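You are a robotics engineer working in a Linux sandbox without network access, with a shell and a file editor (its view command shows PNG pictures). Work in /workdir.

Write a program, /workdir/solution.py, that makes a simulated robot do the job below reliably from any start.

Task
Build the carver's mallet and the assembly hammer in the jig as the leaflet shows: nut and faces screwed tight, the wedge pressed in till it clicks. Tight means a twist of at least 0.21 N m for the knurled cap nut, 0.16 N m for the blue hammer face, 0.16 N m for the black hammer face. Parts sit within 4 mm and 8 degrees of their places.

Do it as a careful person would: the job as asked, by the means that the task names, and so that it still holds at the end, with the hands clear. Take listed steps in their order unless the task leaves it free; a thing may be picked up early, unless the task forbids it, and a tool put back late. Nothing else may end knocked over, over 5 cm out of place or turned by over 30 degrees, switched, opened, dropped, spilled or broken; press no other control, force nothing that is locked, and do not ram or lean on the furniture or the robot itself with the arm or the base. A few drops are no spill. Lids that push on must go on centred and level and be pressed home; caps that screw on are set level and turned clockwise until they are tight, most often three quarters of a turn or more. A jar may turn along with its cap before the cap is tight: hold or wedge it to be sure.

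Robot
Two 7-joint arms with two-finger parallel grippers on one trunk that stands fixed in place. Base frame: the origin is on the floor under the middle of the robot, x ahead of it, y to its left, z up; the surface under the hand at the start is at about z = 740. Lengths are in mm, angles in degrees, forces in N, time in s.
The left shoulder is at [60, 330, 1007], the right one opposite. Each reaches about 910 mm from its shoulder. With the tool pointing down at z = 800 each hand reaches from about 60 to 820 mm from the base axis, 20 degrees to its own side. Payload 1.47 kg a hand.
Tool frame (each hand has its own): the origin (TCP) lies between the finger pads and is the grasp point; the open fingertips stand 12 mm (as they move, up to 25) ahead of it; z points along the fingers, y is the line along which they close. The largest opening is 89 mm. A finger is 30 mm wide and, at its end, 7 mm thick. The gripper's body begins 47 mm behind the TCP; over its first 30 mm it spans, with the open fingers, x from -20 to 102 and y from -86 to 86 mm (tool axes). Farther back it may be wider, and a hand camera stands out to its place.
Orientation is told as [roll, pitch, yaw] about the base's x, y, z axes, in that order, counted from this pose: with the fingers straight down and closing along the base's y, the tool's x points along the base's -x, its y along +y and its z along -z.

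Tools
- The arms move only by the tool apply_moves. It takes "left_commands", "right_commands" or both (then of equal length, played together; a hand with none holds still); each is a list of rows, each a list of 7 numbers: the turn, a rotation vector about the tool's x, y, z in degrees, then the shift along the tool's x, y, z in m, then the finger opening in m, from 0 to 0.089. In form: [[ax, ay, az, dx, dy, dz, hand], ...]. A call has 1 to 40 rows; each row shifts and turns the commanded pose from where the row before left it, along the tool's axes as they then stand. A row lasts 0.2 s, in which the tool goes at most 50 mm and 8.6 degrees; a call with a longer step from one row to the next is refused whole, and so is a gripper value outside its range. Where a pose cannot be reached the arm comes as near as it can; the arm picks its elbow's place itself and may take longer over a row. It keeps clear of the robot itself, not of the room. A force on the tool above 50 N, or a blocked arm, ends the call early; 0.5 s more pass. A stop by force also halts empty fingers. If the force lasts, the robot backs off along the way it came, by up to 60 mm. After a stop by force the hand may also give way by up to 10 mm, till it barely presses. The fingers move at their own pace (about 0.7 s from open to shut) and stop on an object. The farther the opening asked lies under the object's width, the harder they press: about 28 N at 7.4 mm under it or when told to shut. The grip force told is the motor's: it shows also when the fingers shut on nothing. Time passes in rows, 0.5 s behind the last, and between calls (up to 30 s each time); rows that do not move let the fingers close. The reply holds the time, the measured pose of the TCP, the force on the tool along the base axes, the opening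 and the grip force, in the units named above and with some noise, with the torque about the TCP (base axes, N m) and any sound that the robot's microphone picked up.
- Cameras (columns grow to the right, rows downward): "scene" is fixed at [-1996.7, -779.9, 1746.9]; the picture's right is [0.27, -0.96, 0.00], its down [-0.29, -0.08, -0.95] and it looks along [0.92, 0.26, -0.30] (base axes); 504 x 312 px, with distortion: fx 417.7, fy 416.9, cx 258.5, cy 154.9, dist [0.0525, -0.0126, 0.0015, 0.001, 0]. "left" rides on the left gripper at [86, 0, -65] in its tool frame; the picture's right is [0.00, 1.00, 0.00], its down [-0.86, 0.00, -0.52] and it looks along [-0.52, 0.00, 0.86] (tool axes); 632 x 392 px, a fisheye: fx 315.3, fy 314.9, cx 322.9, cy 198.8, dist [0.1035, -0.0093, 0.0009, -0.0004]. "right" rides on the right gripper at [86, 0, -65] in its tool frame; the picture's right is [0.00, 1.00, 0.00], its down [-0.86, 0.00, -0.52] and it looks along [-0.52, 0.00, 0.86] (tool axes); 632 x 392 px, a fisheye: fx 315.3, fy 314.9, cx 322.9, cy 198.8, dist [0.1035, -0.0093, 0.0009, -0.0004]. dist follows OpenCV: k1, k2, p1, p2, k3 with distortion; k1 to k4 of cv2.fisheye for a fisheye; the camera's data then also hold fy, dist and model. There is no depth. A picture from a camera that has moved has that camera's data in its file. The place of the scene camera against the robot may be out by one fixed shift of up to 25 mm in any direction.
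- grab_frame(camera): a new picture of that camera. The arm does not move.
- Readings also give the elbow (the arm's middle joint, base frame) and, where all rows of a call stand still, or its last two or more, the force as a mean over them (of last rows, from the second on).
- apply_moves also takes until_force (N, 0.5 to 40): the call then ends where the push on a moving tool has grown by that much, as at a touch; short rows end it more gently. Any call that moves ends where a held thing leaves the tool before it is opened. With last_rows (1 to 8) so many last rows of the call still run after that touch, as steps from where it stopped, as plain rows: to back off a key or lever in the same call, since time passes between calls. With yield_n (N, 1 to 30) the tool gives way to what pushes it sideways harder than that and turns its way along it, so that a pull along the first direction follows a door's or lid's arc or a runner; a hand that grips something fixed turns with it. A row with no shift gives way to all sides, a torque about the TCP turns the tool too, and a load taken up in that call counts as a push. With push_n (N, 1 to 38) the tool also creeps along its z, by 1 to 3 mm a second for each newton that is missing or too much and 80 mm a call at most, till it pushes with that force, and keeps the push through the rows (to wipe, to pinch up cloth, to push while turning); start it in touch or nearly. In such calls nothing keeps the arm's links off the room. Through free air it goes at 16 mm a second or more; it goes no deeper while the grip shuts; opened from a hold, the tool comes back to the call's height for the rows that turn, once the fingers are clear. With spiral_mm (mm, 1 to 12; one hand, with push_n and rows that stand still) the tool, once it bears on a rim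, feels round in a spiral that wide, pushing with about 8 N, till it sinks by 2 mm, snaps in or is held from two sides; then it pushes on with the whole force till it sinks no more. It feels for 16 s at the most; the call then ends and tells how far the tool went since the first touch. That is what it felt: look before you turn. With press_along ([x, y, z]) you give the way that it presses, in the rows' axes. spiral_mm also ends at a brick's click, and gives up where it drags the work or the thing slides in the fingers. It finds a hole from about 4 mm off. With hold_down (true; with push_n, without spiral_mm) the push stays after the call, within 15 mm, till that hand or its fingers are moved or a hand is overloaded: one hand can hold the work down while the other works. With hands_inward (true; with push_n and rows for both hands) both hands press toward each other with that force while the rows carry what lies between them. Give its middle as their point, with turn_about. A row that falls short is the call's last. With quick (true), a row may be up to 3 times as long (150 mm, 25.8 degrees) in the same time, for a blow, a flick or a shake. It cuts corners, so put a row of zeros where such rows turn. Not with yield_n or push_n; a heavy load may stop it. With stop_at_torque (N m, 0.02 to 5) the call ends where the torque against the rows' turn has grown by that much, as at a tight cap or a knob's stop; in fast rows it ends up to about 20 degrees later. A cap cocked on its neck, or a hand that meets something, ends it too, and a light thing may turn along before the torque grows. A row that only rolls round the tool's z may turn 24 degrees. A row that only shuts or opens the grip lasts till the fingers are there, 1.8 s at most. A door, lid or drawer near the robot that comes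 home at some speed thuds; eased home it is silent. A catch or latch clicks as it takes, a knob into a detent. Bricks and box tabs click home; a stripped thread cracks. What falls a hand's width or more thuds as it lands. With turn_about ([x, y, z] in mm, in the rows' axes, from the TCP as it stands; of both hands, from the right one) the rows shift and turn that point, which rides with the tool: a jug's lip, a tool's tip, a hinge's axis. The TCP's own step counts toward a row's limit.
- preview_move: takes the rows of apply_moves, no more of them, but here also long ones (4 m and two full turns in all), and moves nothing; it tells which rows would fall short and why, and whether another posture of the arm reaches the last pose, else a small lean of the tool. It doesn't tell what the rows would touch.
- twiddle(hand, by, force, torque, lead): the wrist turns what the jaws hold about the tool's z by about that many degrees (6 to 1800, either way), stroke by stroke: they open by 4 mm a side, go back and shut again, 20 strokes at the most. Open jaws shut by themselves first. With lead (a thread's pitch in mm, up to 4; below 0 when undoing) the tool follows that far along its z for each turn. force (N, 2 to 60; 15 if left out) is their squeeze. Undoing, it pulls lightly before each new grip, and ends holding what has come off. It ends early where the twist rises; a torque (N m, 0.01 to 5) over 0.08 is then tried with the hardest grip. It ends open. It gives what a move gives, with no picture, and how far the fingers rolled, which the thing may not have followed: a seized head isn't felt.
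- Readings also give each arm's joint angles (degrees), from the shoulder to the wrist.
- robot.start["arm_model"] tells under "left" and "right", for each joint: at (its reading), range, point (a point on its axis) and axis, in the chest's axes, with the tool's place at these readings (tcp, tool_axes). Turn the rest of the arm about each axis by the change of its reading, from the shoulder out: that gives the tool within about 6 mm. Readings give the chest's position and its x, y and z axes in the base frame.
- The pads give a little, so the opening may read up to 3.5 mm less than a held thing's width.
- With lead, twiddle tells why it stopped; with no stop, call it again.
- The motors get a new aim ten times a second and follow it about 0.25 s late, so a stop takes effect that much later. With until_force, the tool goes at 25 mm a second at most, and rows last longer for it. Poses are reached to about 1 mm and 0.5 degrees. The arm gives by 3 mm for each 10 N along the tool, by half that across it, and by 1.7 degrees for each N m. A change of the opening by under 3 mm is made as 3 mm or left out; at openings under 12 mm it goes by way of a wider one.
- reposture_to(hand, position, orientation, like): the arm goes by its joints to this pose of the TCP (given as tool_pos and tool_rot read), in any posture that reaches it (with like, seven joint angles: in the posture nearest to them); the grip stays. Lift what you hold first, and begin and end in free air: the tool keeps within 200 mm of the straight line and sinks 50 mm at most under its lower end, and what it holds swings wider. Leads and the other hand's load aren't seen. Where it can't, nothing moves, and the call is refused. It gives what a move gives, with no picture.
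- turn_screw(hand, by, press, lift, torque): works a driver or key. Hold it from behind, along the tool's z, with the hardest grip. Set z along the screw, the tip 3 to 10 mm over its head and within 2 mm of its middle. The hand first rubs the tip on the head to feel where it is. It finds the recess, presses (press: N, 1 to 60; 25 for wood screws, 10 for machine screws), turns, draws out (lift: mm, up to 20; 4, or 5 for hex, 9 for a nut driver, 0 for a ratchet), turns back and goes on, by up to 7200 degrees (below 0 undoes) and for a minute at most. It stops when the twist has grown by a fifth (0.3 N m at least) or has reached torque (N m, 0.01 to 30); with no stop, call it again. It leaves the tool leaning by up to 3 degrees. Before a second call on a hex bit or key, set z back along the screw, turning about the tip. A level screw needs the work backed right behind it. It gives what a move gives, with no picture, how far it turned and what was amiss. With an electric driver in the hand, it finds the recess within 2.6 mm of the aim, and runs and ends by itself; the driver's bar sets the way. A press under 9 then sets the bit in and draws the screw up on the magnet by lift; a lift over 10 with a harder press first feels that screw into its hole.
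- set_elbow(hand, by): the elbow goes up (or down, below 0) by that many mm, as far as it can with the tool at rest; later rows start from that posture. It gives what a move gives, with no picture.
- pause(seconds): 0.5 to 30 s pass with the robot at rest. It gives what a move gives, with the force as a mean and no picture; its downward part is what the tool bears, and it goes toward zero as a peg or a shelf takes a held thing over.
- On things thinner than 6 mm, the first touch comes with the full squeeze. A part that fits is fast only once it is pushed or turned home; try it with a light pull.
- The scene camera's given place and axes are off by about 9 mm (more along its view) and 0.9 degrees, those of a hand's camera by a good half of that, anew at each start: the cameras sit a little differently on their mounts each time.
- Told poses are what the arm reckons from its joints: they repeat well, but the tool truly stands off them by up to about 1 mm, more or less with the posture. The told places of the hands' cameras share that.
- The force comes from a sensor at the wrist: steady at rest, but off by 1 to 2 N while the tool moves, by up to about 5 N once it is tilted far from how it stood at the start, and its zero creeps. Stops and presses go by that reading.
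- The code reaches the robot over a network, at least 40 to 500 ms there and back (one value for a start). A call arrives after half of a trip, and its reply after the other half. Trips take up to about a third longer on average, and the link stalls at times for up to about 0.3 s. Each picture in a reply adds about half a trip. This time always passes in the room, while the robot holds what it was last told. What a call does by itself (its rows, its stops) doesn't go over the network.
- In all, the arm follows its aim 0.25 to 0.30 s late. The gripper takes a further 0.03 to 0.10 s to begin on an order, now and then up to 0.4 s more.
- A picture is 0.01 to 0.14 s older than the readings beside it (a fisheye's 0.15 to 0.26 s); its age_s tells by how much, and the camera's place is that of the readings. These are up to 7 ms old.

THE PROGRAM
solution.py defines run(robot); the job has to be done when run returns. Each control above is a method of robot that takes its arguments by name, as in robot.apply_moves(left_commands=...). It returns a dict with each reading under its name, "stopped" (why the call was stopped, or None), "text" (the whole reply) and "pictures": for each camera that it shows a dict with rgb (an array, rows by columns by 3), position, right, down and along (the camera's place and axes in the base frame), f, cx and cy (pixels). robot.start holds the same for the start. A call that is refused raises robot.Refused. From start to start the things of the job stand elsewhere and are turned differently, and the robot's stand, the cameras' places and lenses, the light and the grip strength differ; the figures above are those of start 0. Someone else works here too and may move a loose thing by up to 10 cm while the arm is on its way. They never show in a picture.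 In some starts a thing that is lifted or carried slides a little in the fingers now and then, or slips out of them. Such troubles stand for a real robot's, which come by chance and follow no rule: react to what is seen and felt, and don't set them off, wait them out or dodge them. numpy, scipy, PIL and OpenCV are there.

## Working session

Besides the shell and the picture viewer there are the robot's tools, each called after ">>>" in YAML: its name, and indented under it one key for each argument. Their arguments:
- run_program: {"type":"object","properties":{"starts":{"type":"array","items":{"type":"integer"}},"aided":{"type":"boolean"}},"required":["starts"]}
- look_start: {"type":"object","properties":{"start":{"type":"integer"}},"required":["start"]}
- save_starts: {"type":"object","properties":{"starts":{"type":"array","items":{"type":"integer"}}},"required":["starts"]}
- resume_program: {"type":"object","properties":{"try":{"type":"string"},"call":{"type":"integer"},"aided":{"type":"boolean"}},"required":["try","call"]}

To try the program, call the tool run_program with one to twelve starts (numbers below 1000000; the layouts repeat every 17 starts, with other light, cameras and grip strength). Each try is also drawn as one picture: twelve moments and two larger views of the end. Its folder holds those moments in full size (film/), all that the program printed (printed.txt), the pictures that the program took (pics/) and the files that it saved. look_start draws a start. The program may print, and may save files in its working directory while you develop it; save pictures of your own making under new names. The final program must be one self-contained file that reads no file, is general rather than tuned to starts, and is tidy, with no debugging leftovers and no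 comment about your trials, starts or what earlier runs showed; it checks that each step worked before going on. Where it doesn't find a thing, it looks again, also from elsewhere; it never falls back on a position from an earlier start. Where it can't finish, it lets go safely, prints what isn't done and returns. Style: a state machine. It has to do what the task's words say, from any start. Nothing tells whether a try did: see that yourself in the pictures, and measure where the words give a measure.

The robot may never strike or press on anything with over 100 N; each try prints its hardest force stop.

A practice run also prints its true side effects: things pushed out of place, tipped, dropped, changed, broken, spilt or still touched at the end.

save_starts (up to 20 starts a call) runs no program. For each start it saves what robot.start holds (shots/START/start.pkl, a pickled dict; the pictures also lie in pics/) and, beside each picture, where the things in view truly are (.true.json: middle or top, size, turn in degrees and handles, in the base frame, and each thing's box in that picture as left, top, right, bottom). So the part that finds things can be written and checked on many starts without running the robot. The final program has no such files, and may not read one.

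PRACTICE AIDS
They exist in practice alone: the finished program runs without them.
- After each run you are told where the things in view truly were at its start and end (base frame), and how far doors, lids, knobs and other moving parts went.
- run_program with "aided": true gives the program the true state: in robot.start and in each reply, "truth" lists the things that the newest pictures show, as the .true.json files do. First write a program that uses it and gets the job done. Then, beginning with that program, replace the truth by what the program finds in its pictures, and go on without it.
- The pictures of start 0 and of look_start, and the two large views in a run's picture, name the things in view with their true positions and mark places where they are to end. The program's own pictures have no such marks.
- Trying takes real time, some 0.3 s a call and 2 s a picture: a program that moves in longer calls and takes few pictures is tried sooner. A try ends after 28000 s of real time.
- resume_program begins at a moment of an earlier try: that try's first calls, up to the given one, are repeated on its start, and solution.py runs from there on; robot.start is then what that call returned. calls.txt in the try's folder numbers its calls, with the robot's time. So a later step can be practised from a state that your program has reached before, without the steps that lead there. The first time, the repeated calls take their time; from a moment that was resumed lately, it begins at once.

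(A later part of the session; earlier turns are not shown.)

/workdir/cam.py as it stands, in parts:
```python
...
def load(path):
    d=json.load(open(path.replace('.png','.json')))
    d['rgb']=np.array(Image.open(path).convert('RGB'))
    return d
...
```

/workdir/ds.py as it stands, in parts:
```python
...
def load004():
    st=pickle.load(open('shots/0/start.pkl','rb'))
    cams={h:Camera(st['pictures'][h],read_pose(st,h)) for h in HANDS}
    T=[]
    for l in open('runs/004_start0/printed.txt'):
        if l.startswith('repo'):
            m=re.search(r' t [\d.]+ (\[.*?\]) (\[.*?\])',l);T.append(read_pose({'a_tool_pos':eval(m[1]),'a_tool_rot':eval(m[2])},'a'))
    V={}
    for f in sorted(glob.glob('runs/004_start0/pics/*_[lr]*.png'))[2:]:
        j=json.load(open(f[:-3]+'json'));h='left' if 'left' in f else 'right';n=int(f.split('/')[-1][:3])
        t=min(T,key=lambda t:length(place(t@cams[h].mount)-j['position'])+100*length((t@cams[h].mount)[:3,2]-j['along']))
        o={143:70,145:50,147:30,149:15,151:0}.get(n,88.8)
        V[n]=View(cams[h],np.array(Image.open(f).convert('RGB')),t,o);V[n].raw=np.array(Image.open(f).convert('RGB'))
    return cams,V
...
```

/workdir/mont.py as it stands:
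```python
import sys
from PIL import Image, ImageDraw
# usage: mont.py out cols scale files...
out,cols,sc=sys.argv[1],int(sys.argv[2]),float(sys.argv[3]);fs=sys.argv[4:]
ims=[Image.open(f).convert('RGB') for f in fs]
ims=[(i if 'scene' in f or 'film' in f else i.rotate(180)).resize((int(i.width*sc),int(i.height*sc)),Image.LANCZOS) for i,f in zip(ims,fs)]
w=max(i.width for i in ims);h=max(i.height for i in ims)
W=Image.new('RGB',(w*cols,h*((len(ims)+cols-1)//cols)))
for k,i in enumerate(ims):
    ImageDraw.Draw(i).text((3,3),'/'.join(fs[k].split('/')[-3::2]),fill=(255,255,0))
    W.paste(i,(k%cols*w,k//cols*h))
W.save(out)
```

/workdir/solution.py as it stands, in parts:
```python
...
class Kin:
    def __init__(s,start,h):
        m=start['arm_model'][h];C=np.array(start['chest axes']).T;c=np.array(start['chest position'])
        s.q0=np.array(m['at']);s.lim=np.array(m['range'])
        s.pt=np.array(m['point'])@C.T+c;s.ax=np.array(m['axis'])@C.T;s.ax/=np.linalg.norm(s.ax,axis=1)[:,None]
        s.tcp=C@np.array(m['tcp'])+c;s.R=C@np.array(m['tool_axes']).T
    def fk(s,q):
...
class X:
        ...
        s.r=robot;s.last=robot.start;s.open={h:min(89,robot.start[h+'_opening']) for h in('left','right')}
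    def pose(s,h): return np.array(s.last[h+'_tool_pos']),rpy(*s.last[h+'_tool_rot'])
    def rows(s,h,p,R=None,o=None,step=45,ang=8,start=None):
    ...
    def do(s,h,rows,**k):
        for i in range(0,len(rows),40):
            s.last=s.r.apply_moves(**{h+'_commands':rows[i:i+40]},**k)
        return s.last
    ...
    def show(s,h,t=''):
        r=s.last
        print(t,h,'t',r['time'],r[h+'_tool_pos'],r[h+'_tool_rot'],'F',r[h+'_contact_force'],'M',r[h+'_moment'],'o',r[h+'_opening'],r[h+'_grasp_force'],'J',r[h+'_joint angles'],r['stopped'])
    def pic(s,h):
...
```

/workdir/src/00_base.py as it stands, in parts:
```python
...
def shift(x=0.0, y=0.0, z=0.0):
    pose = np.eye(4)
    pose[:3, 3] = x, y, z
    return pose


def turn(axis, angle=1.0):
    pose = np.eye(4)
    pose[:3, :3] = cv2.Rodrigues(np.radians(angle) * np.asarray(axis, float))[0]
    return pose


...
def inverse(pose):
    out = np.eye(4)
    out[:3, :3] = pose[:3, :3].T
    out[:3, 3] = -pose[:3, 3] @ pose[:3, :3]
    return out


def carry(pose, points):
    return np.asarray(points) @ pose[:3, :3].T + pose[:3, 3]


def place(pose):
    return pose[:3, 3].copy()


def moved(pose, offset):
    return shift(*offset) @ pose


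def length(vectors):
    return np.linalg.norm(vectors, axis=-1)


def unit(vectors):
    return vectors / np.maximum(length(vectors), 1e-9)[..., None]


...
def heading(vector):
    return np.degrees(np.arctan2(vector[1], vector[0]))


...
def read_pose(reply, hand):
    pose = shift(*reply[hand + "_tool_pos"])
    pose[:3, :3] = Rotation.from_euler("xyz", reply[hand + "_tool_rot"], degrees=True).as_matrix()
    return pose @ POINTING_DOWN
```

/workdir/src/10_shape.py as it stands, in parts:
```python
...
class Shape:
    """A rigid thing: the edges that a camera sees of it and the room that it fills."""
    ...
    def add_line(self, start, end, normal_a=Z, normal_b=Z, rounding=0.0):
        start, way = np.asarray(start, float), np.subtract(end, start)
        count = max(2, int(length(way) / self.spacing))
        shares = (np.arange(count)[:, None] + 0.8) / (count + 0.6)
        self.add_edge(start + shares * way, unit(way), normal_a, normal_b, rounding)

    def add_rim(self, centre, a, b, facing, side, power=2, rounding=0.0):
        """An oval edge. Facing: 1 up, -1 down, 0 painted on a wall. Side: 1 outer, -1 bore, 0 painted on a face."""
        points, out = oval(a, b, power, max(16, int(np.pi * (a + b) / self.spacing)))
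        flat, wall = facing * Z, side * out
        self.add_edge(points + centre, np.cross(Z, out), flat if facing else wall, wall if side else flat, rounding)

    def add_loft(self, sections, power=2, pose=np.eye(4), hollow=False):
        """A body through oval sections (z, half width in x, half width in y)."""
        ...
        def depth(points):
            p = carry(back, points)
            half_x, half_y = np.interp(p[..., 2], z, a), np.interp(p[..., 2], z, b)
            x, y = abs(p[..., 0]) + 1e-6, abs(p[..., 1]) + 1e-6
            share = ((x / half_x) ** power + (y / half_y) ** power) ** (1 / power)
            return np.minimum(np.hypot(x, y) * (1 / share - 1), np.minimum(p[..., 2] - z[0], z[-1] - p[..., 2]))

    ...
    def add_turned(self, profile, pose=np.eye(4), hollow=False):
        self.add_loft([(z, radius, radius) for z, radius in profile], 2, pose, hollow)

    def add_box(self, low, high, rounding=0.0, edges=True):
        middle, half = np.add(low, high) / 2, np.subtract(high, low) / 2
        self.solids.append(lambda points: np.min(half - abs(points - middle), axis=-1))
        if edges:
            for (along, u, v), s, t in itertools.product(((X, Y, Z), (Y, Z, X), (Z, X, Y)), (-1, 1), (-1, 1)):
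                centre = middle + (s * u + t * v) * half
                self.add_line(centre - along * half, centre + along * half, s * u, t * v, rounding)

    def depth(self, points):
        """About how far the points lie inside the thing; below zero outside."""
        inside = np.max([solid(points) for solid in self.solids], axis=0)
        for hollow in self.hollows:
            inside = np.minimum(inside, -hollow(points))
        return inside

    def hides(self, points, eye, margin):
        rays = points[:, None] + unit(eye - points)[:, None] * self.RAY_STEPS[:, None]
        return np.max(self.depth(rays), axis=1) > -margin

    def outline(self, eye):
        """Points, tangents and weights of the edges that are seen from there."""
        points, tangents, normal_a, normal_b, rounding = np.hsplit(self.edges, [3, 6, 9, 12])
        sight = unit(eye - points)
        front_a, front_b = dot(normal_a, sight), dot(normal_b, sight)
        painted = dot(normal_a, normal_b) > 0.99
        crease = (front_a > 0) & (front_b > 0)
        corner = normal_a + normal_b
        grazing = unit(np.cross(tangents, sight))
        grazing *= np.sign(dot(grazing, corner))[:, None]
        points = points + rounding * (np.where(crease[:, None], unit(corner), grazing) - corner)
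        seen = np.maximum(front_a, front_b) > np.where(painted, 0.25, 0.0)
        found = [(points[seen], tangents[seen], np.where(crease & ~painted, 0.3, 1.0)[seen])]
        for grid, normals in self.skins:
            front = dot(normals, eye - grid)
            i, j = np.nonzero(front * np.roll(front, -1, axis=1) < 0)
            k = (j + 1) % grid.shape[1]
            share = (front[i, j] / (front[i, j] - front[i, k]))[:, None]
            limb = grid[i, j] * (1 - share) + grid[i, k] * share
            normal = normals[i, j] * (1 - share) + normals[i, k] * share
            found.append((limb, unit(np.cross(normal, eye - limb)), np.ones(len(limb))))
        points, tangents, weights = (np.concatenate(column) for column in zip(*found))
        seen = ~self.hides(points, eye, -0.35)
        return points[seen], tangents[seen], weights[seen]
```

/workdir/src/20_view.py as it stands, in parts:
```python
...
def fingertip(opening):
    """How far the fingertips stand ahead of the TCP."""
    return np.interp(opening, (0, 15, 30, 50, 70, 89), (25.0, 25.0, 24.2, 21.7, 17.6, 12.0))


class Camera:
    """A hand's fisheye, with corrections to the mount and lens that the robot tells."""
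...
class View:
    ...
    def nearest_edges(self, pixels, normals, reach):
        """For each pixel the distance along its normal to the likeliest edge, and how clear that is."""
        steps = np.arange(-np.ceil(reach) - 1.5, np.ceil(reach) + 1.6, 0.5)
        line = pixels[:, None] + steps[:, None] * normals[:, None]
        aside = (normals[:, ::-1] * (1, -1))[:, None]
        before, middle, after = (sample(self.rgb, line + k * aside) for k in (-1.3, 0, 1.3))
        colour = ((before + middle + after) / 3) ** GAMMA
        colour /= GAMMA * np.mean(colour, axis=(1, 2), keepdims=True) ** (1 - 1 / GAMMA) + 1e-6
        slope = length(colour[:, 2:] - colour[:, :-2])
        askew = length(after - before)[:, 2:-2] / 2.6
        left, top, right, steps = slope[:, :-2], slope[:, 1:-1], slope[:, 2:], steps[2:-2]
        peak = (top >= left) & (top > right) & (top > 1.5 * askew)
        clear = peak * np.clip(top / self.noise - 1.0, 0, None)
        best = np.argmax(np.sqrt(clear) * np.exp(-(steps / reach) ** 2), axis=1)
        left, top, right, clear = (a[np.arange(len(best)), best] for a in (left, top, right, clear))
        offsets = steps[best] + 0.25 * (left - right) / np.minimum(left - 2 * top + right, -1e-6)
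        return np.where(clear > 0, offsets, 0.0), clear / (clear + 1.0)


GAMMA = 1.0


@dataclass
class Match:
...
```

View /workdir/v/a.png

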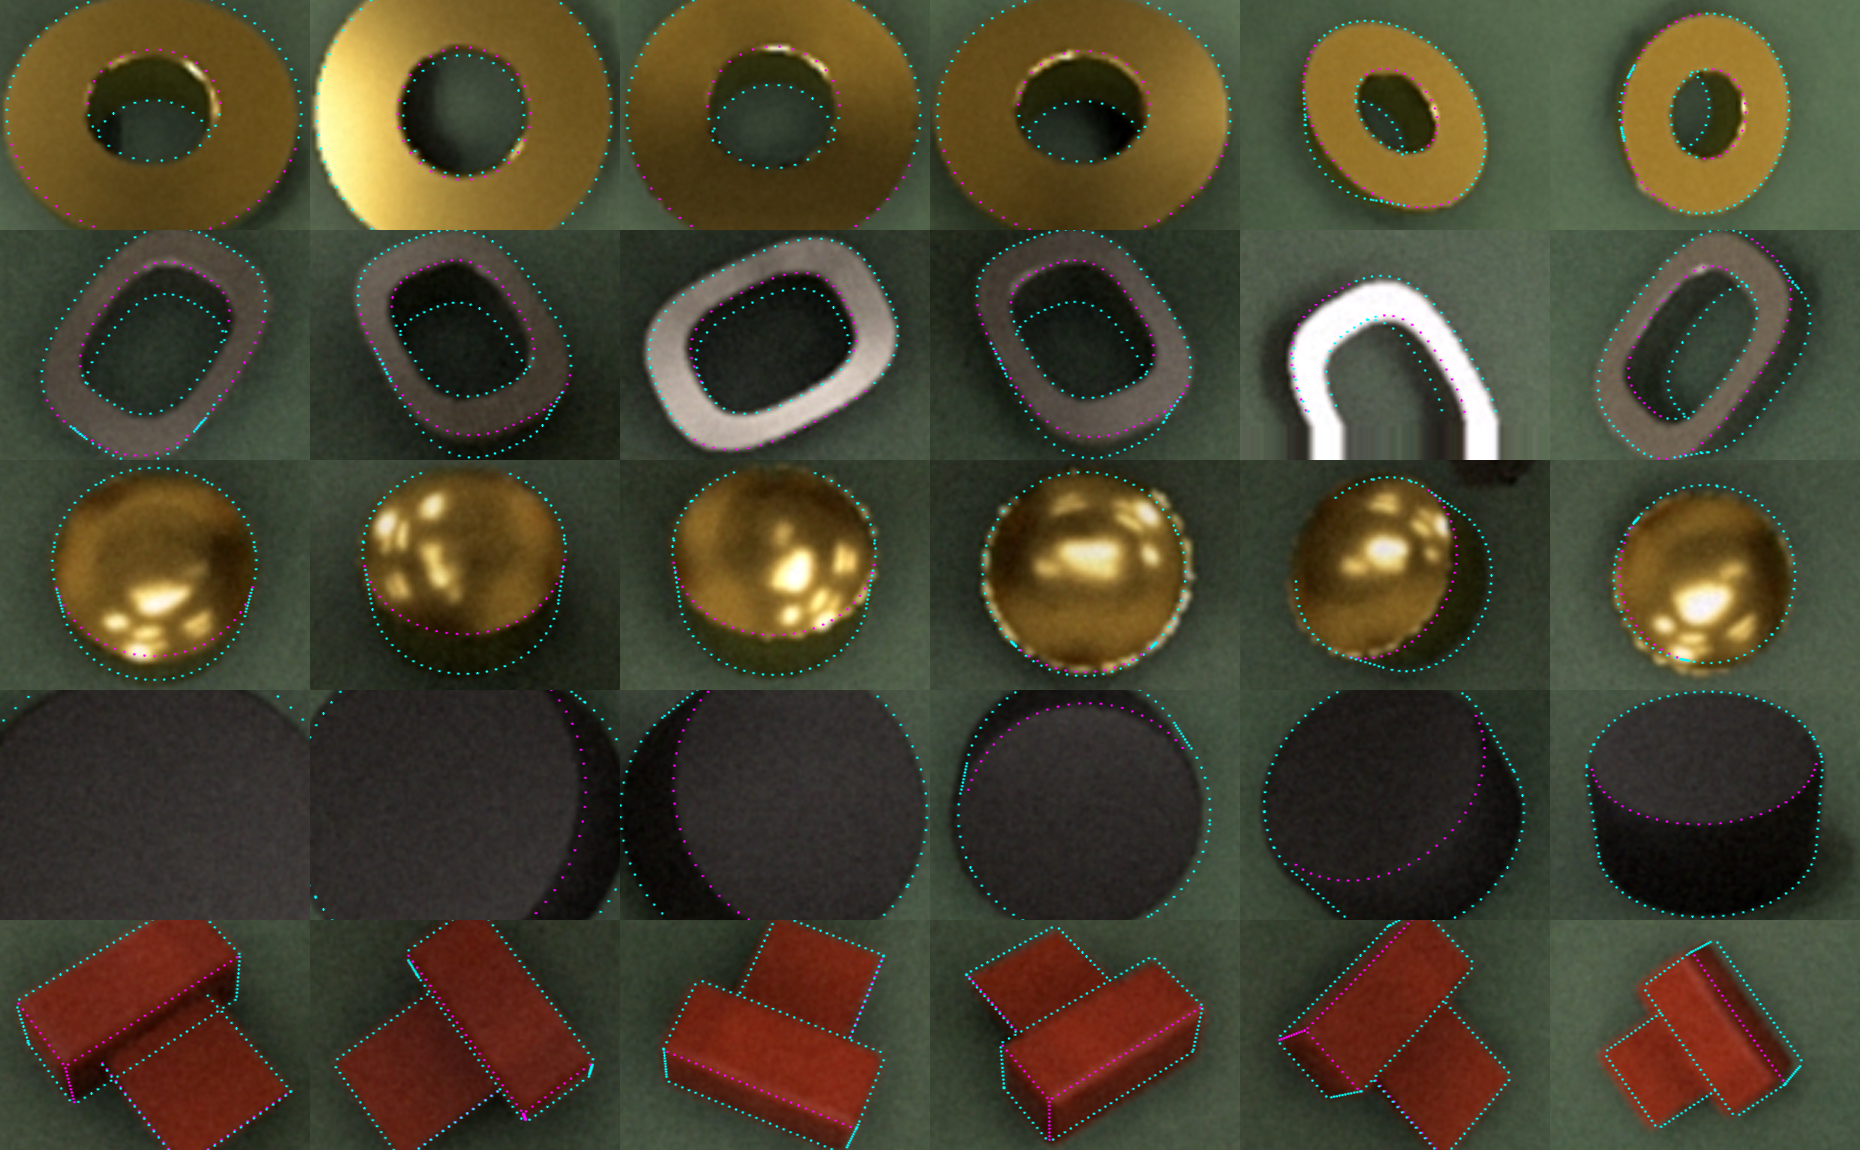

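View /workdir/v/b.png

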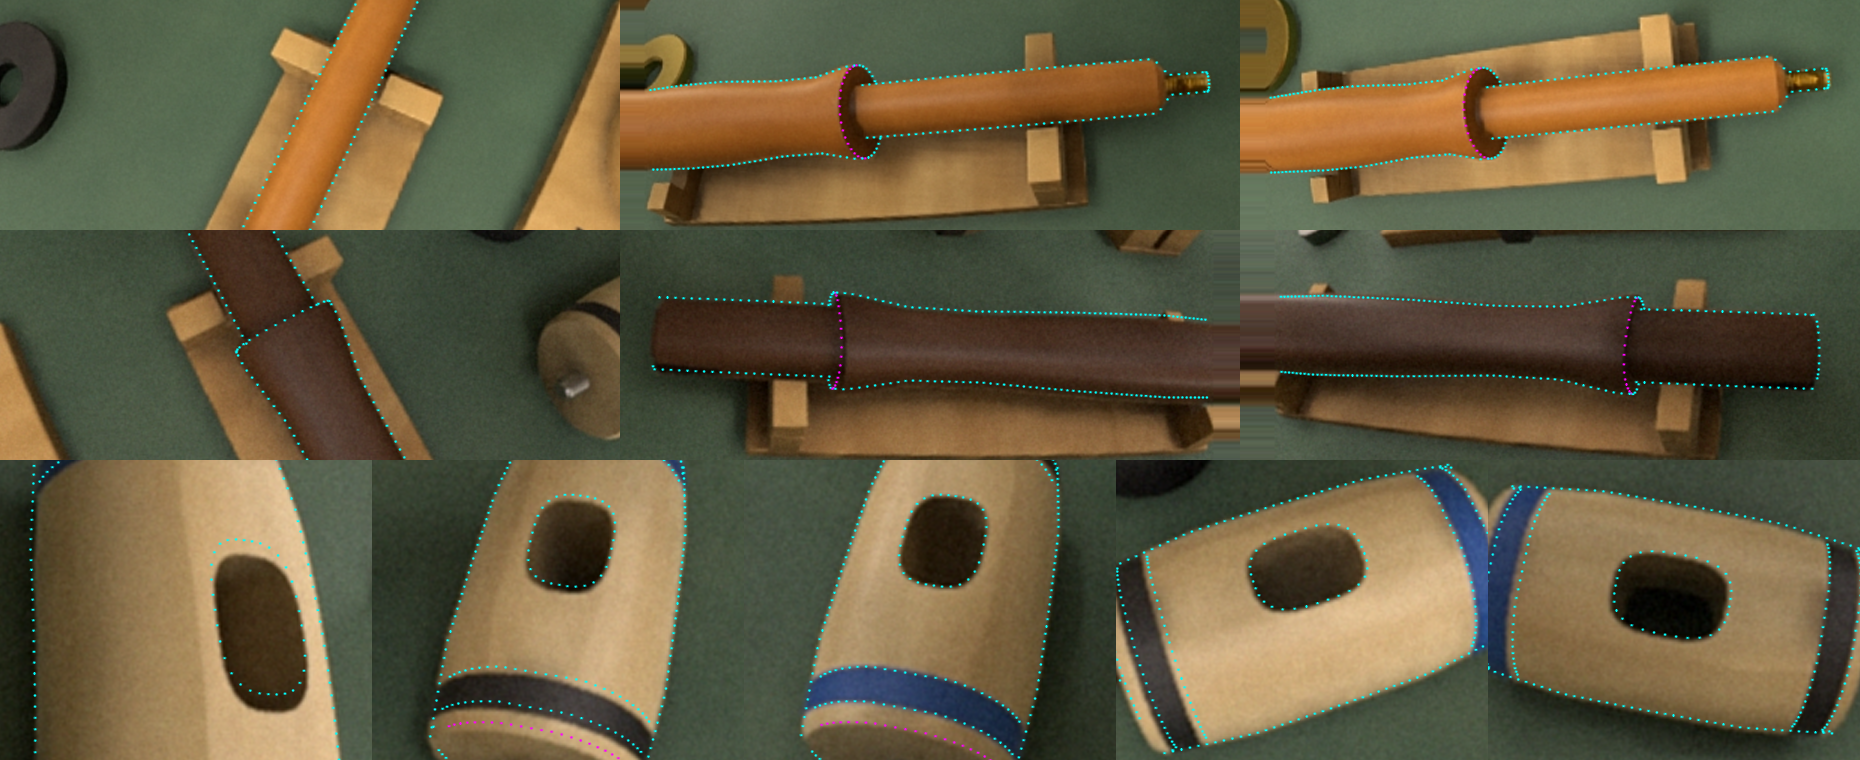

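```bash
cd /workdir; python3 - <<'E'
import re
s=open('src/20_view.py').read()
s=s.replace('''        colour = ((before + middle + after) / 3) ** GAMMA
        colour /= GAMMA * np.mean(colour, axis=(1, 2), keepdims=True) ** (1 - 1 / GAMMA) + 1e-6
''','''        colour = (before + middle + after) / 3
''').replace('GAMMA = 1.0\n\n\n','')
s=s.replace('''    """How far the fingertips stand ahead of the TCP."""
    return np.interp(opening, (0, 15, 30, 50, 70, 89), (25.0, 25.0, 24.2, 21.7, 17.6, 12.0))''','''    """How far the fingertips stand ahead of the TCP: they swing on 55 mm links."""
    return np.sqrt(55.0 ** 2 - (opening / 2 - 8.9) ** 2) - 30.0''')
open('src/20_view.py','w').write(s)
s=open('src/10_shape.py').read()
s=s.replace("seen = ~self.hides(points, eye, -0.35)","seen = ~self.hides(points, eye, -0.35 - 1.5 * np.clip(self.depth(points), 0, 1.2))")
open('src/10_shape.py','w').write(s)
E
cat > src/15_parts.py <<'E'
# ------------------------------------------------------------------- parts
# A part's z is its axis in the assembly and starts at the side that goes on first.
# Oval parts are wide along y. The jig's x points away from the robot.

PLATE_TOP, SOCKET_TOP = 10.3, 52.3
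MALLET_SOCKET, HAMMER_SOCKET = (50.0, 70.3), (-45.8, -70.2)
MALLET_SHOULDER, SPINDLE_END, MALLET_END = 118.0, 222.0, 235.0
HAMMER_SHOULDER, HAMMER_END = 180.5, 237.0
HEAD_AXIS, HEAD_END, STUD_END = 22.0, 45.0, 54.0
BLADE = 19.0


def jig_shape():
    shape = Shape(3.0)
    shape.add_box((-100.3, -115.3, 0), (100.3, 115.3, PLATE_TOP), 0.3)
    shape.edges = shape.edges[shape.edges[:, 2] > PLATE_TOP - 0.01]
    for x, y in itertools.product((-91.7, 91.7), (-106.6, 106.6)):
        shape.add_rim((x, y, PLATE_TOP + 0.3), 4.2, 4.2, 1, 0)
    card = PLATE_TOP + 0.8
    for x in (-80.5, -20.0):
        shape.add_line((x, 101.4, card), (x, -29.2, card))
    for y in (101.4, 60.5, 42.6, 32.2, 14.4, 4.2, -29.2):
        shape.add_line((-73, y, card), (-27, y, card))
    for (x, y), a, b, power in ((MALLET_SOCKET, 16.7, 16.7, 2), (HAMMER_SOCKET, 12.3, 16.8, 2.9)):
        shape.add_turned([(PLATE_TOP, 31.6), (SOCKET_TOP, 31.6)], shift(x, y))
        shape.add_loft([(PLATE_TOP, a, b), (SOCKET_TOP + 5, a, b)], power, shift(x, y), hollow=True)
        shape.add_rim((x, y, SOCKET_TOP), 31.6, 31.6, 1, 1)
        shape.add_rim((x, y, SOCKET_TOP), a, b, 1, 0, power)
    return shape


def mallet_handle_shape():
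    shape = Shape(2.5)
    shape.add_turned([(0, 13.5), (3, 15.9), (40, 16.1), (60, 15.6), (85, 13.5), (102, 13.3), (115, 15.9),
                      (MALLET_SHOULDER, 15.9)])
    shape.add_turned([(MALLET_SHOULDER, 9), (217.6, 9), (SPINDLE_END, 4.5)])
    shape.add_turned([(SPINDLE_END, 3.3), (MALLET_END, 3.3)])
    shape.add_rim(0 * Z, 15.9, 15.9, -1, 1, rounding=4.0)
    shape.add_rim(MALLET_SHOULDER * Z, 15.9, 15.9, 1, 1)
    shape.add_rim(217.6 * Z, 9, 9, 1, 1)
    shape.add_rim(MALLET_END * Z, 3.3, 3.3, 1, 1)
    return shape


def hammer_handle_shape():
    shape = Shape(2.5)
    shape.add_loft([(0, 11.7, 16.1), (45, 11.7, 16.1), (90, 10.2, 14.5), (130, 9.3, 12), (155, 9.3, 12.2),
                    (175, 11.7, 15.6), (HAMMER_SHOULDER, 11.7, 15.6)], 2.8)
    shape.add_loft([(HAMMER_SHOULDER, 8.6, 11.9), (HAMMER_END, 8.6, 11.9)], 2.8)
    shape.add_rim(0 * Z, 11.7, 16.1, -1, 1, 2.8, 3.4)
    shape.add_rim(HAMMER_SHOULDER * Z, 11.7, 15.6, 1, 1, 2.8)
    shape.add_rim(HAMMER_END * Z, 8.6, 11.9, 1, 1, 2.8, 2.5)
    return shape


def ring_shape(height, top, bottom, bore=(9.6, 9.6), power=2, rounding=0.0):
    shape = Shape(1.8)
    shape.add_loft([(0, *bottom), (height, *top)], power)
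    shape.add_loft([(-5, *bore), (height + 5, *bore)], power, hollow=True)
    for z, facing, outer in ((0, -1, bottom), (height, 1, top)):
        shape.add_rim(z * Z, *outer, facing, 1, power, rounding)
        shape.add_rim(z * Z, *bore, facing, -1, power, rounding)
    return shape


def nut_shape():
    shape = Shape(1.5)
    shape.add_turned([(0, 15.8), (13.4, 15.8), (16.2, 14), (18.4, 8), (19.8, 1)])
    shape.add_rim(0 * Z, 15.8, 15.8, -1, 1)
    shape.add_rim(13.4 * Z, 15.8, 15.8, 1, 0)
    return shape


def face_shape():
    shape = Shape()
    shape.add_turned([(0, 22.9), (21.5, 22.9), (24, 20.5)])
    shape.add_rim(0 * Z, 22.9, 22.9, -1, 1, rounding=0.6)
    shape.add_rim(24 * Z, 22.9, 22.9, 1, 1, rounding=4.0)
    return shape


def wedge_shape():
    shape = Shape(1.2)
    shape.add_box((-6.9, -15.9, BLADE), (6.9, 15.9, 33), 1.4)
    shape.add_box((-0.5, -9.6, 0), (0.5, 9.6, BLADE + 4))
    return shape


def head_shape():
    shape = Shape()
    barrel = [(-HEAD_END, 22.8), (-22, 25), (0, 25.3), (22, 25), (HEAD_END, 22.8)]
    for end in (-1, 1):
        shape.add_rim(end * HEAD_END * Z, 22.8, 22.8, end, 1, rounding=3.0)
        shape.add_rim(end * STUD_END * Z, 3.1, 3.1, end, 1)
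        shape.add_rim(end * 32.9 * Z, 23.8, 23.8, 0, 1)
        shape.add_rim(end * 40.2 * Z, 23.2, 23.2, 0, 1)
    lying = shift(z=HEAD_AXIS) @ turn(X, 90)
    shape.edges[:, :12] = (shape.edges[:, :12].reshape(-1, 4, 3) @ lying[:3, :3].T).reshape(-1, 12)
    shape.edges[:, 2] = np.clip(shape.edges[:, 2] + HEAD_AXIS, 0, 2 * HEAD_AXIS)
    shape.add_turned(barrel, lying)
    shape.add_turned([(-STUD_END, 3.1), (STUD_END, 3.1)], lying)
    shape.hollows.append(lambda points: abs(points[..., 2] - HEAD_AXIS) - HEAD_AXIS)
    skin = shape.skins[0][0]
    skin[..., 2] = np.clip(skin[..., 2], 0, 2 * HEAD_AXIS)
    for z, facing in ((0, -1), (2 * HEAD_AXIS, 1)):
        shape.add_rim(z * Z, 9.0, 12.4, facing, 0, 2.9)
    return shape


def block_shape():
    shape = Shape(3.0)
    shape.add_box((-25, -30, 0), (25, 30, 24), 0.5)
    for x in (-3, 3):
        shape.add_line((x, -30, 24), (x, 30, 24))
    return shape


E
cat > src/30_kin.py <<'E'
# -------------------------------------------------------------- kinematics

def spins(axis, angles):
    """Rotation matrices about one axis for many angles in radians."""
    cross = np.cross(np.eye(3), axis)
    angles = np.asarray(angles)[..., None, None]
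    return np.eye(3) + np.sin(angles) * cross + (1 - np.cos(angles)) * cross @ cross


def apply(matrices, vectors):
    return (matrices @ vectors[..., None])[..., 0]


class Chain:
    """An arm whose joints turn about z and y by turns when it stands upright."""

    AXES = (Z, Y, Z, Y, Z, Y, Z)
    COMFORT = np.array([(-130, 130), (-70, 95), (-110, 110), (34, 152), (-168, 168), (-75, 135), (-168, 168)])

    def __init__(self, start, hand):
        model = start["arm_model"][hand]
        pose = shift(*start["chest position"])
        pose[:3, :3] = np.transpose(start["chest axes"])
        points, signs = [], []
        for point, axis, angle, upright in zip(model["point"], model["axis"], model["at"], self.AXES):
            points.append(carry(pose, point))
            signs.append(np.sign(pose[:3, :3] @ axis @ upright))
            pose = pose @ shift(*point) @ turn(unit(np.array(axis)), -angle) @ inverse(shift(*point))
        self.signs = np.array(signs)
        self.shoulder = points[1]
        self.upper, self.fore = points[3] - points[1], points[5] - points[3]
        self.hand = carry(pose, model["tcp"]) - points[5]
        self.tool_axes = Rotation.from_matrix(pose[:3, :3] @ np.transpose(model["tool_axes"])).as_matrix()
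        limits = np.array(model["range"])
        self.low = np.maximum(limits[:, 0] + 5, self.COMFORT[:, 0])
        self.high = np.minimum(limits[:, 1] - 5, self.COMFORT[:, 1])

    def forward(self, postures):
        """Tool poses, elbows and wrists for rows of joint angles."""
        angles = np.radians(np.atleast_2d(postures) * self.signs)
        turns = list(itertools.accumulate((spins(a, q) for a, q in zip(self.AXES, angles.T)), np.matmul))
        elbows = self.shoulder + turns[2] @ self.upper
        wrists = elbows + turns[3] @ self.fore
        tools = np.tile(np.eye(4), (len(angles), 1, 1))
        tools[:, :3, :3], tools[:, :3, 3] = turns[6] @ self.tool_axes, wrists + turns[5] @ self.hand
        return tools, elbows, wrists

    def postures(self, tool):
        """All rows of joint angles that give this pose, for a sweep of the last joint."""
        q7 = np.radians(np.tile(np.arange(self.low[6], self.high[6], 2.0), 2))
        branch = np.repeat((-1, 1), len(q7) // 2)
        hand = tool[:3, :3] @ self.tool_axes.T @ spins(Z, -q7)
        span = place(tool) - hand @ self.hand - self.shoulder
        upper, fore = length(self.upper), length(self.fore)
        straight = np.arctan2(self.upper[0], self.upper[2]) - np.arctan2(self.fore[0], self.fore[2])
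        with np.errstate(invalid="ignore"):
            q4 = straight + np.arccos((dot(span, span) - upper ** 2 - fore ** 2) / (2 * upper * fore))
            in_fore = spins(Y, -q4) @ self.upper + self.fore
            in_hand = apply(hand.transpose(0, 2, 1), span)
            q6 = branch * np.arccos(in_fore[:, 2] / np.hypot(in_hand[:, 0], in_hand[:, 2]))
        q6 -= np.arctan2(in_hand[:, 0], in_hand[:, 2])
        bent = apply(spins(Y, q6), in_hand)
        q5 = np.arctan2(0, in_fore[:, 0]) - np.arctan2(bent[:, 1], bent[:, 0])
        arm = hand @ spins(Y, -q6) @ spins(Z, -q5) @ spins(Y, -q4)
        q1, q3 = np.arctan2(arm[:, 1, 2], arm[:, 0, 2]), np.arctan2(arm[:, 2, 1], -arm[:, 2, 0])
        q2 = np.arccos(np.clip(arm[:, 2, 2], -1, 1))
        angles = np.r_[np.c_[q1, q2, q3, q4, q5, q6, q7], np.c_[q1 + np.pi, -q2, q3 + np.pi, q4, q5, q6, q7]]
        angles = (np.degrees(angles[np.isfinite(angles).all(axis=1)]) * self.signs + 180) % 360 - 180
        return angles[np.all((angles >= self.low) & (angles <= self.high), axis=1)]

    def strain(self, postures):
        """How awkward postures are: the elbow swung out, or a joint near its end."""
        room = np.minimum(postures - self.low, self.high - postures)
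        return (postures[..., 2] / 45) ** 2 + (postures[..., 4] / 140) ** 2 + np.sum(np.exp(-room / 10), axis=-1)

    def nearest(self, tool, like, within=40):
        """The posture for this pose that a short straight move from another leads to, or None."""
        postures = self.postures(tool)
        if len(postures):
            best = postures[np.argmin(length(postures - like))]
            if np.max(abs(best - like)) < within:
                return best
        return None

    def easiest(self, tool, count=3):
        """A few clearly different postures for this pose, the least strained first."""
        postures, found = self.postures(tool), []
        while len(postures) and len(found) < count:
            found.append(postures[np.argmin(self.strain(postures))])
            postures = postures[np.max(abs(postures - found[-1]), axis=1) > 25]
        return found


def aimed(yaw, tilt):
    """A tool that leans from straight down towards a heading, with its camera on that side."""
    return turn(Z, yaw) @ turn(Y, -tilt) @ turn(X, 180)


E
cat > e3.py <<'E'
import pickle
def run(robot):
    ch={h:Chain(robot.start,h) for h in HANDS};cams={h:Camera(robot.start['pictures'][h],read_pose(robot.start,h)) for h in HANDS}
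    st={'r':robot.start};shots=[]
    def repo(h,T):
        q=ch[h].easiest(T)
        if not q:print('no ik',place(T));return False
        try: r=robot.reposture_to(hand=h,position=place(T).tolist(),orientation=Rotation.from_matrix((T@POINTING_DOWN)[:3,:3]).as_euler('xyz',degrees=True).tolist(),like=q[0].tolist())
        except robot.Refused as e: print('refused',q[0].round(),e);return False
        print(h,q[0].round(),r[h+'_joint angles'],'dt',round(r['time']-st['r']['time'],1),'dq',abs(q[0]-st['r'][h+'_joint angles']).max().round());st['r']=r
        return True
    def pic(h,tag):
        r=robot.pause(seconds=0.5);st['r']=r;g=robot.grab_frame(camera=h)
        shots.append((tag,h,{k:v for k,v in r.items() if k!='pictures'},g['pictures'][h],g['truth']));return g
    def see(h,t,d,yaw,tilt,tag):
        T=aimed(yaw,tilt);T=moved(T,np.array(t)-carry(T@cams[h].mount,[0,0,d]))
        if repo(h,T):return pic(h,tag)
    park={h:shift(330,s*520,1100)@aimed(s*35,0) for h,s in zip(HANDS,(1,-1))}
    J=np.array([620,-50,750.])
    for h,o in(('left','right'),('right','left')):
        repo(o,park[o]);az=heading(J-ch[h].shoulder)
        for yaw,tilt,d in[(0,35,270),(0,55,220),(0,15,200),(50,30,230),(100,0,240),(150,-10,260),(-50,30,230),(-100,0,240),(-150,-10,260),(-150,-30,260)]:
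            see(h,J,d,az+yaw,tilt,'jig')
        if h=='left':
            for t,yaw,tilt in(([780,250,800],0,70),([780,420,800],20,80),([780,150,800],-10,60)):
                g=see(h,t,330,yaw,tilt,'leaf')
            repo(h,shift(700,250,860)@aimed(0,45));g=pic(h,'leaf')
            print([t for t in g['truth'] if 'leaf' in t['name']] if isinstance(g['truth'],list) else g['truth'])
    g=see('right',[470,-350,752],130,0,30,'block');print(g['truth'][-2:])
    # hands
    repo('left',shift(450,170,1000)@aimed(0,0))
    see('right',[470,170,1110],300,90,120,'hand')
    repo('left',shift(450,170,1000)@aimed(-90,0));pic('right','hand')
    repo('left',park['left'])
    # touch tests
    for h,y in(('right',-560),('left',500)):
      for tilt,o in((0,89),(0,50),(45,50),(30,50)):
        T=shift(480,y,790)@aimed(0,tilt);repo(h,T)
        robot.apply_moves(**{h+'_commands':[[0,0,0,0,0,0,o/1000]]})
        d=T[:3,:3].T@[0,0,-.001]
        robot.apply_moves(**{h+'_commands':[[0,0,0,*(d*15),o/1000]]})
        r=robot.apply_moves(**{h+'_commands':[[0,0,0,*d,o/1000]]*30},until_force=3)
        print('touch',tilt,o,r[h+'_tool_pos'],r[h+'_contact_force'],r['stopped'],'model',round(740+fingertip(o)*np.cos(np.radians(tilt))+15*np.sin(np.radians(tilt)),1))
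        r=robot.pause(seconds=.5);print('  ',r[h+'_tool_pos'],r[h+'_contact_force'],r[h+'_moment'])
        st['r']=r=robot.apply_moves(**{h+'_commands':[[0,0,0,*(d*-30),o/1000]]});print('  ',r[h+'_tool_pos'],r[h+'_contact_force'])
    pickle.dump(shots,open('shots.pkl','wb'))
E
cat src/[0-3]*.py e3.py > solution.py; python3 -c "
exec(open('solution.py').read())
import time
st=pickle.load(open('shots/0/start.pkl','rb'))
for h in HANDS:
    c=Chain(st,h);T=read_pose(st,h);t=time.time();q=c.postures(T);print(time.time()-t,len(q),abs(c.forward(q)[0]-T).max(),c.nearest(T,st[h+'_joint angles']).round(),st[h+'_joint angles'],np.round(c.easiest(T)))
"
```

```text
0.0008454322814941406 37 0.0013910070205724878 [  42.  -13.  -16.  116.   -4.   77. -152.] [40.1, -13.3, -13.6, 115.6, -3.2, 77.3, -152.5] [[  32.  -13.   -6.  116.   -1.   77. -154.]
 [  61.  -15.  -32.  115.   -8.   78. -148.]
 [  -1.  -14.   22.  116.    5.   78. -160.]]
0.0006282329559326172 39 0.001987399833268455 [  78.  -32.  -44.  119.  -22.   86. -140.] [79.3, -32.9, -45.1, 119.0, -22.9, 85.9, -139.4] [[  37.  -22.  -15.  120.   -6.   81. -156.]
 [   9.  -21.    8.  120.    3.   81. -164.]
 [  66.  -27.  -36.  120.  -16.   83. -146.]]
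```

>>> run_program:
  starts: [0]
  aided: true

```text
start 0: the program ran to its end; ended at 179 s after 133 calls; force stops 0; side effects: mh wedge block was pushed out of place; picture: runs/005_start0/film.png
truly, at the start (base frame, mm): round mallet handle middle [575.0, 132.0, 770.0], turned -84.0 degrees; brass cone middle [655.0, 282.0, 747.0], turned -17.0 degrees; brown head ring middle [472.0, 303.0, 746.0], turned 63.0 degrees; cream head ring middle [747.0, 55.0, 749.0], turned -97.0 degrees; red head ring middle [555.0, 351.0, 745.0], turned -122.0 degrees; yellow head ring middle [818.0, -15.0, 749.0], turned -93.0 degrees; black head ring middle [560.0, 265.0, 745.0], turned -100.0 degrees; orange head ring middle [455.0, -34.0, 748.0], turned -78.0 degrees; brass disc middle [422.0, 165.0, 744.0], turned -103.0 degrees; oval hammer handle middle [607.0, -241.0, 767.0], turned -93.0 degrees; oval steel collar middle [459.0, -139.0, 746.0], turned -64.0 degrees; banded hammer head middle [590.0, -366.0, 762.0], turned 3.0 degrees; knurled cap nut middle [439.0, -232.0, 750.0], turned -155.0 degrees; red wedge middle [679.0, -449.0, 747.0], turned -144.0 degrees; blue hammer face middle [805.0, -273.0, 752.0], turned -109.0 degrees; black hammer face middle [673.0, -357.0, 752.0], turned -87.0 degrees
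truly, at the end (base frame, mm): round mallet handle middle [575.0, 132.0, 770.0], turned -84.0 degrees; brass cone middle [655.0, 282.0, 747.0], turned -17.0 degrees; brown head ring middle [472.0, 303.0, 746.0], turned 63.0 degrees; cream head ring middle [747.0, 55.0, 749.0], turned -97.0 degrees; red head ring middle [555.0, 351.0, 745.0], turned -122.0 degrees; yellow head ring middle [818.0, -15.0, 749.0], turned -93.0 degrees; black head ring middle [560.0, 265.0, 745.0], turned -100.0 degrees; orange head ring middle [455.0, -34.0, 748.0], turned -78.0 degrees; brass disc middle [422.0, 165.0, 744.0], turned -103.0 degrees; oval hammer handle middle [607.0, -241.0, 767.0], turned -93.0 degrees; banded hammer head middle [590.0, -366.0, 762.0], turned 3.0 degrees; knurled cap nut middle [439.0, -232.0, 750.0], turned -155.0 degrees; red wedge middle [679.0, -449.0, 747.0], turned -144.0 degrees; blue hammer face middle [805.0, -273.0, 752.0], turned -109.0 degrees; black hammer face middle [673.0, -357.0, 752.0], turned -87.0 degrees; slotted block middle [478.0, -552.0, 752.0], turned -111.0 degrees
82.5, -566.8, 788.4] [-0.9, 1.0, 3.7] stopped in row 4 (right hand): the force on the tool changed by as much as was asked; the commanded pose now lies on the row's line, as far along as the tool got model 766.6
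   [482.6, -566.9, 788.5] [-0.8, 0.8, 3.4] [-0.04, 0.02, -0.01]
   [482.2, -566.0, 816.8] [0.0, -0.3, 0.5]
right [ -20.   14.   -7.  137.   86.   14. -108.] [-19.4, 14.1, -7.3, 137.3, 84.9, 14.3, -107.2] dt 3.7 dq 146.0
touch 30 50 [482.2, -562.7, 786.8] [-2.2, 0.3, 4.7] stopped in row 2 (right hand): the force on the tool changed by as much as was asked; the commanded pose now lies on the row's line, as far along as the tool got model 767.1
   [482.4, -562.7, 786.7] [-1.9, 0.6, 4.7] [0.13, 0.04, 0.04]
   [482.7, -562.4, 814.9] [-0.2, -0.1, 0.4]
left [-22.  14.   0. 132.  -0.  34. -22.] [-24.2, 14.3, 2.1, 132.0, -0.8, 33.8, -21.4] dt 2.0 dq 53.0
touch 0 89 [480.1, 500.2, 752.2] [-0.5, -0.1, 0.5] stopped in row 25 (left hand): the force on the tool changed by as much as was asked; the commanded pose now lies on the row's line, as far along as the tool got model 751.9
   [480.2, 500.3, 752.2] [-0.6, -0.1, 0.3] [0.01, -0.07, 0.0]
   [479.8, 500.0, 782.3] [-0.6, -0.3, 0.0]
left [-22.  14.   0. 132.  -0.  34. -22.] [-24.0, 14.2, 1.9, 132.1, -0.7, 33.8, -21.4] dt 0.8 dq 2.0
touch 0 50 [479.8, 500.1, 763.1] [-0.6, 0.0, 0.4] stopped in row 14 (left hand): the force on the tool changed by as much as was asked; the commanded pose now lies on the row's line, as far along as the tool got model 762.6
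   [479.9, 500.1, 763.1] [-0.6, -0.1, 0.1] [0.01, -0.08, 0.0]
   [479.2, 499.8, 792.8] [-0.6, -0.3, -0.2]
left [-21.  27. -21. 152. -48. -50.  12.] [-21.4, 27.3, -21.3, 151.6, -48.5, -50.0, 11.8] dt 2.5 dq 84.0
touch 45 50 [479.9, 500.2, 766.8] [-0.3, -0.2, 0.1] stopped in row 11 (left hand): the force on the tool changed by as much as was asked; the commanded pose now lies on the row's line, as far along as the tool got model 766.6
   [479.9, 500.3, 766.9] [-0.4, -0.3, 0.0] [0.01, -0.01, 0.06]
   [480.0, 500.4, 797.0] [-0.3, -0.4, 0.0]
left [-39.  18.  -3. 141. -84. -20.  46.] [-38.8, 18.1, -3.1, 141.1, -82.6, -20.4, 45.0] dt 1.5 dq 34.0
touch 30 50 [480.2, 499.5, 767.3] [-0.4, -0.1, 0.7] stopped in row 10 (left hand): the force on the tool changed by as much as was asked; the commanded pose now lies on the row's line, as far along as the tool got model 767.1
   [480.2, 499.5, 767.3] [-0.4, -0.3, 0.3] [0.01, 0.02, 0.04]
   [479.8, 499.6, 797.6] [-0.4, -0.4, -0.2]
```

```bash
cd /workdir; D=$(ls -d runs/* | tail -1); ls $D; head -34 $D/printed.txt | cut -c1-450; python3 mont.py v/a.png 2 1.3 $(ls $D/pics/*right.png | tail -2)
```

```text
calls.txt
film
film.png
pics
printed.txt
shots.pkl
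solution.py
right [-35. -28.  -0. 122.  -0.  87.   0.] [-33.6, -28.3, -1.1, 121.7, -0.5, 86.6, 0.6] dt 3.5 dq 139.0
left [ 34.  16.   0. 121.  -0.   8.   0.] [34.8, 16.0, -0.5, 121.0, 1.5, 8.0, -1.2] dt 3.8 dq 152.0
left [ 34.  29.   0. 137.  -0. -41.   0.] [32.9, 29.0, 1.3, 137.0, 0.5, -40.8, -0.9] dt 2.0 dq 49.0
left [34. 34.  0. 93. -0. 38.  0.] [34.3, 34.3, -0.3, 92.3, 0.0, 38.4, 0.0] dt 2.6 dq 79.0
left [ 44.  31.  -2.  96. -37.  43.  84.] [45.6, 30.8, -3.2, 95.6, -36.1, 43.1, 83.3] dt 2.5 dq 84.0
left [32. 45. -2. 64.  2. 71. 96.] [32.2, 45.4, -2.2, 63.5, 1.5, 71.0, 96.4] dt 1.7 dq 38.0
left [ 30.  25.  -1.  98.   8.  49. 140.] [30.4, 24.9, -1.6, 98.0, 8.6, 49.0, 139.8] dt 1.8 dq 44.0
left [ 24.  31.   1.  95.  37.  44. -84.] [23.7, 31.0, 1.9, 95.2, 36.7, 43.7, -83.8] dt 5.4 dq 224.0
left [ 36.  46.   2.  63.  -2.  71. -96.] [37.9, 45.9, -0.8, 62.6, 0.7, 71.6, -96.9] dt 1.7 dq 38.0
left [  39.   25.    0.   97.   -8.   49. -140.] [37.4, 25.2, 2.4, 97.4, -9.0, 49.6, -139.2] dt 1.9 dq 43.0
left [  47.   17.   -4.  121.  -45.   24. -102.] [46.5, 16.9, -3.7, 121.5, -46.3, 24.4, -101.3] dt 1.7 dq 37.0
left [ 16.  16.   1. 148.  20. -55.  -6.] [16.8, 15.7, 0.0, 148.3, 19.4, -54.8, -5.7] dt 2.8 dq 96.0
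left [ 29.  33. -16. 145.  34. -73.   6.] [27.9, 32.8, -15.7, 145.5, 33.3, -72.8, 5.9] dt 1.4 dq 18.0
left [ 23.   9.  -2. 138.  20. -28. -12.] [26.1, 9.4, -5.3, 138.1, 19.5, -28.4, -11.1] dt 1.9 dq 45.0
left [ 19.  29.  -6. 121.  31. -15. -18.] [21.5, 28.5, -9.6, 122.1, 22.8, -15.4, -9.6] dt 2.1 dq 19.0
[]
left [-35. -28.  -0. 122.  -0.  87.   0.] [-33.4, -28.6, -1.3, 121.8, -0.7, 86.5, 0.5] dt 3.0 dq 102.0
right [ 28.   8.  -1. 133.   0.   4.   0.] [28.6, 7.8, -1.9, 132.7, -0.4, 4.6, 0.6] dt 2.6 dq 82.0
right [ 27.  25.  -0. 147.   0. -47.   0.] [27.6, 24.8, -1.1, 147.4, -0.5, -47.0, 0.5] dt 2.0 dq 52.0
right [ 27.  25.  -0. 107.   0.  33.   0.] [25.1, 25.0, 1.7, 107.5, -1.2, 32.4, 1.0] dt 2.5 dq 80.0
right [ 13.  22.   5. 109.  39.  40. -88.] [13.7, 22.0, 4.0, 108.9, 39.2, 40.0, -88.0] dt 2.7 dq 89.0
right [ 29.  33.   2.  84.  -1.  63. -96.] [28.4, 32.7, 2.0, 84.4, -1.2, 62.6, -95.8] dt 1.7 dq 40.0
right [  28.   16.    5.  111.  -10.   45. -138.] [27.2, 16.2, 5.2, 110.8, -10.2, 45.3, -137.8] dt 1.8 dq 42.0
right [ 40.  22.  -4. 109. -39.  40.  88.] [41.9, 22.4, -6.6, 108.6, -38.2, 39.5, 87.7] dt 5.3 dq 226.0
right [25. 33. -2. 83.  1. 63. 96.] [23.9, 33.4, -0.8, 83.4, 0.4, 63.2, 96.4] dt 1.8 dq 39.0
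right [ 24.  16.  -4. 110.  10.  46. 138.] [27.4, 16.5, -7.1, 110.2, 11.2, 45.9, 136.9] dt 1.8 dq 42.0
right [ 17.   9.   0. 131.  51.  24.  96.] [15.5, 9.4, 1.8, 131.2, 51.5, 23.7, 95.7] dt 1.9 dq 41.0
right [  30.    5.  -27.  147.  157.    2. -154.] [35.6, 5.0, -32.6, 147.6, 155.0, 2.0, -150.8] dt 5.8 dq 250.0
[{'name': 'blue hammer face', 'centre': [805.0, -273.0, 752.0], 'size': [46.0, 46.0, 24.0], 'yaw': -109.0, 'tilt': 0, 'foot_top_z': [740.0, 764.0]}, {'name': 'black hammer face', 'centre': [673.0, -357.0, 752.0], 'size': [46.0, 46.0, 25.0], 'yaw': -87.0, 'tilt': 180, 'foot_top_z': [740.0, 764.0]}]
left [ 20. -10.   2. 123.   0.  68.  22.] [20.7, -10.0, 1.8, 122.2, 0.1, 68.2, 22.4] dt 2.0 dq 54.0
right [  -1.   18.    9.  133.  110.  110. -150.] [-0.9, 18.2, 9.4, 133.2, 110.5, 109.6, -149.7] dt 2.9 dq 108.0
left [ 20. -10.   2. 123.   0.  68. -68.] [22.5, -10.5, -0.1, 122.7, -0.1, 67.7, -67.4] dt 3.5 dq 90.0
left [-35. -28.  -0. 122.  -0.  87.   0.] [-33.4, -28.2, -1.3, 121.6, -0.5, 86.6, 0.4] dt 2.3 dq 67.0
right [-31.  18.   2. 126.  -1.  36. -28.] [-29.5, 17.9, 0.7, 126.4, -0.1, 35.7, -28.7] dt 3.2 dq 122.0
```

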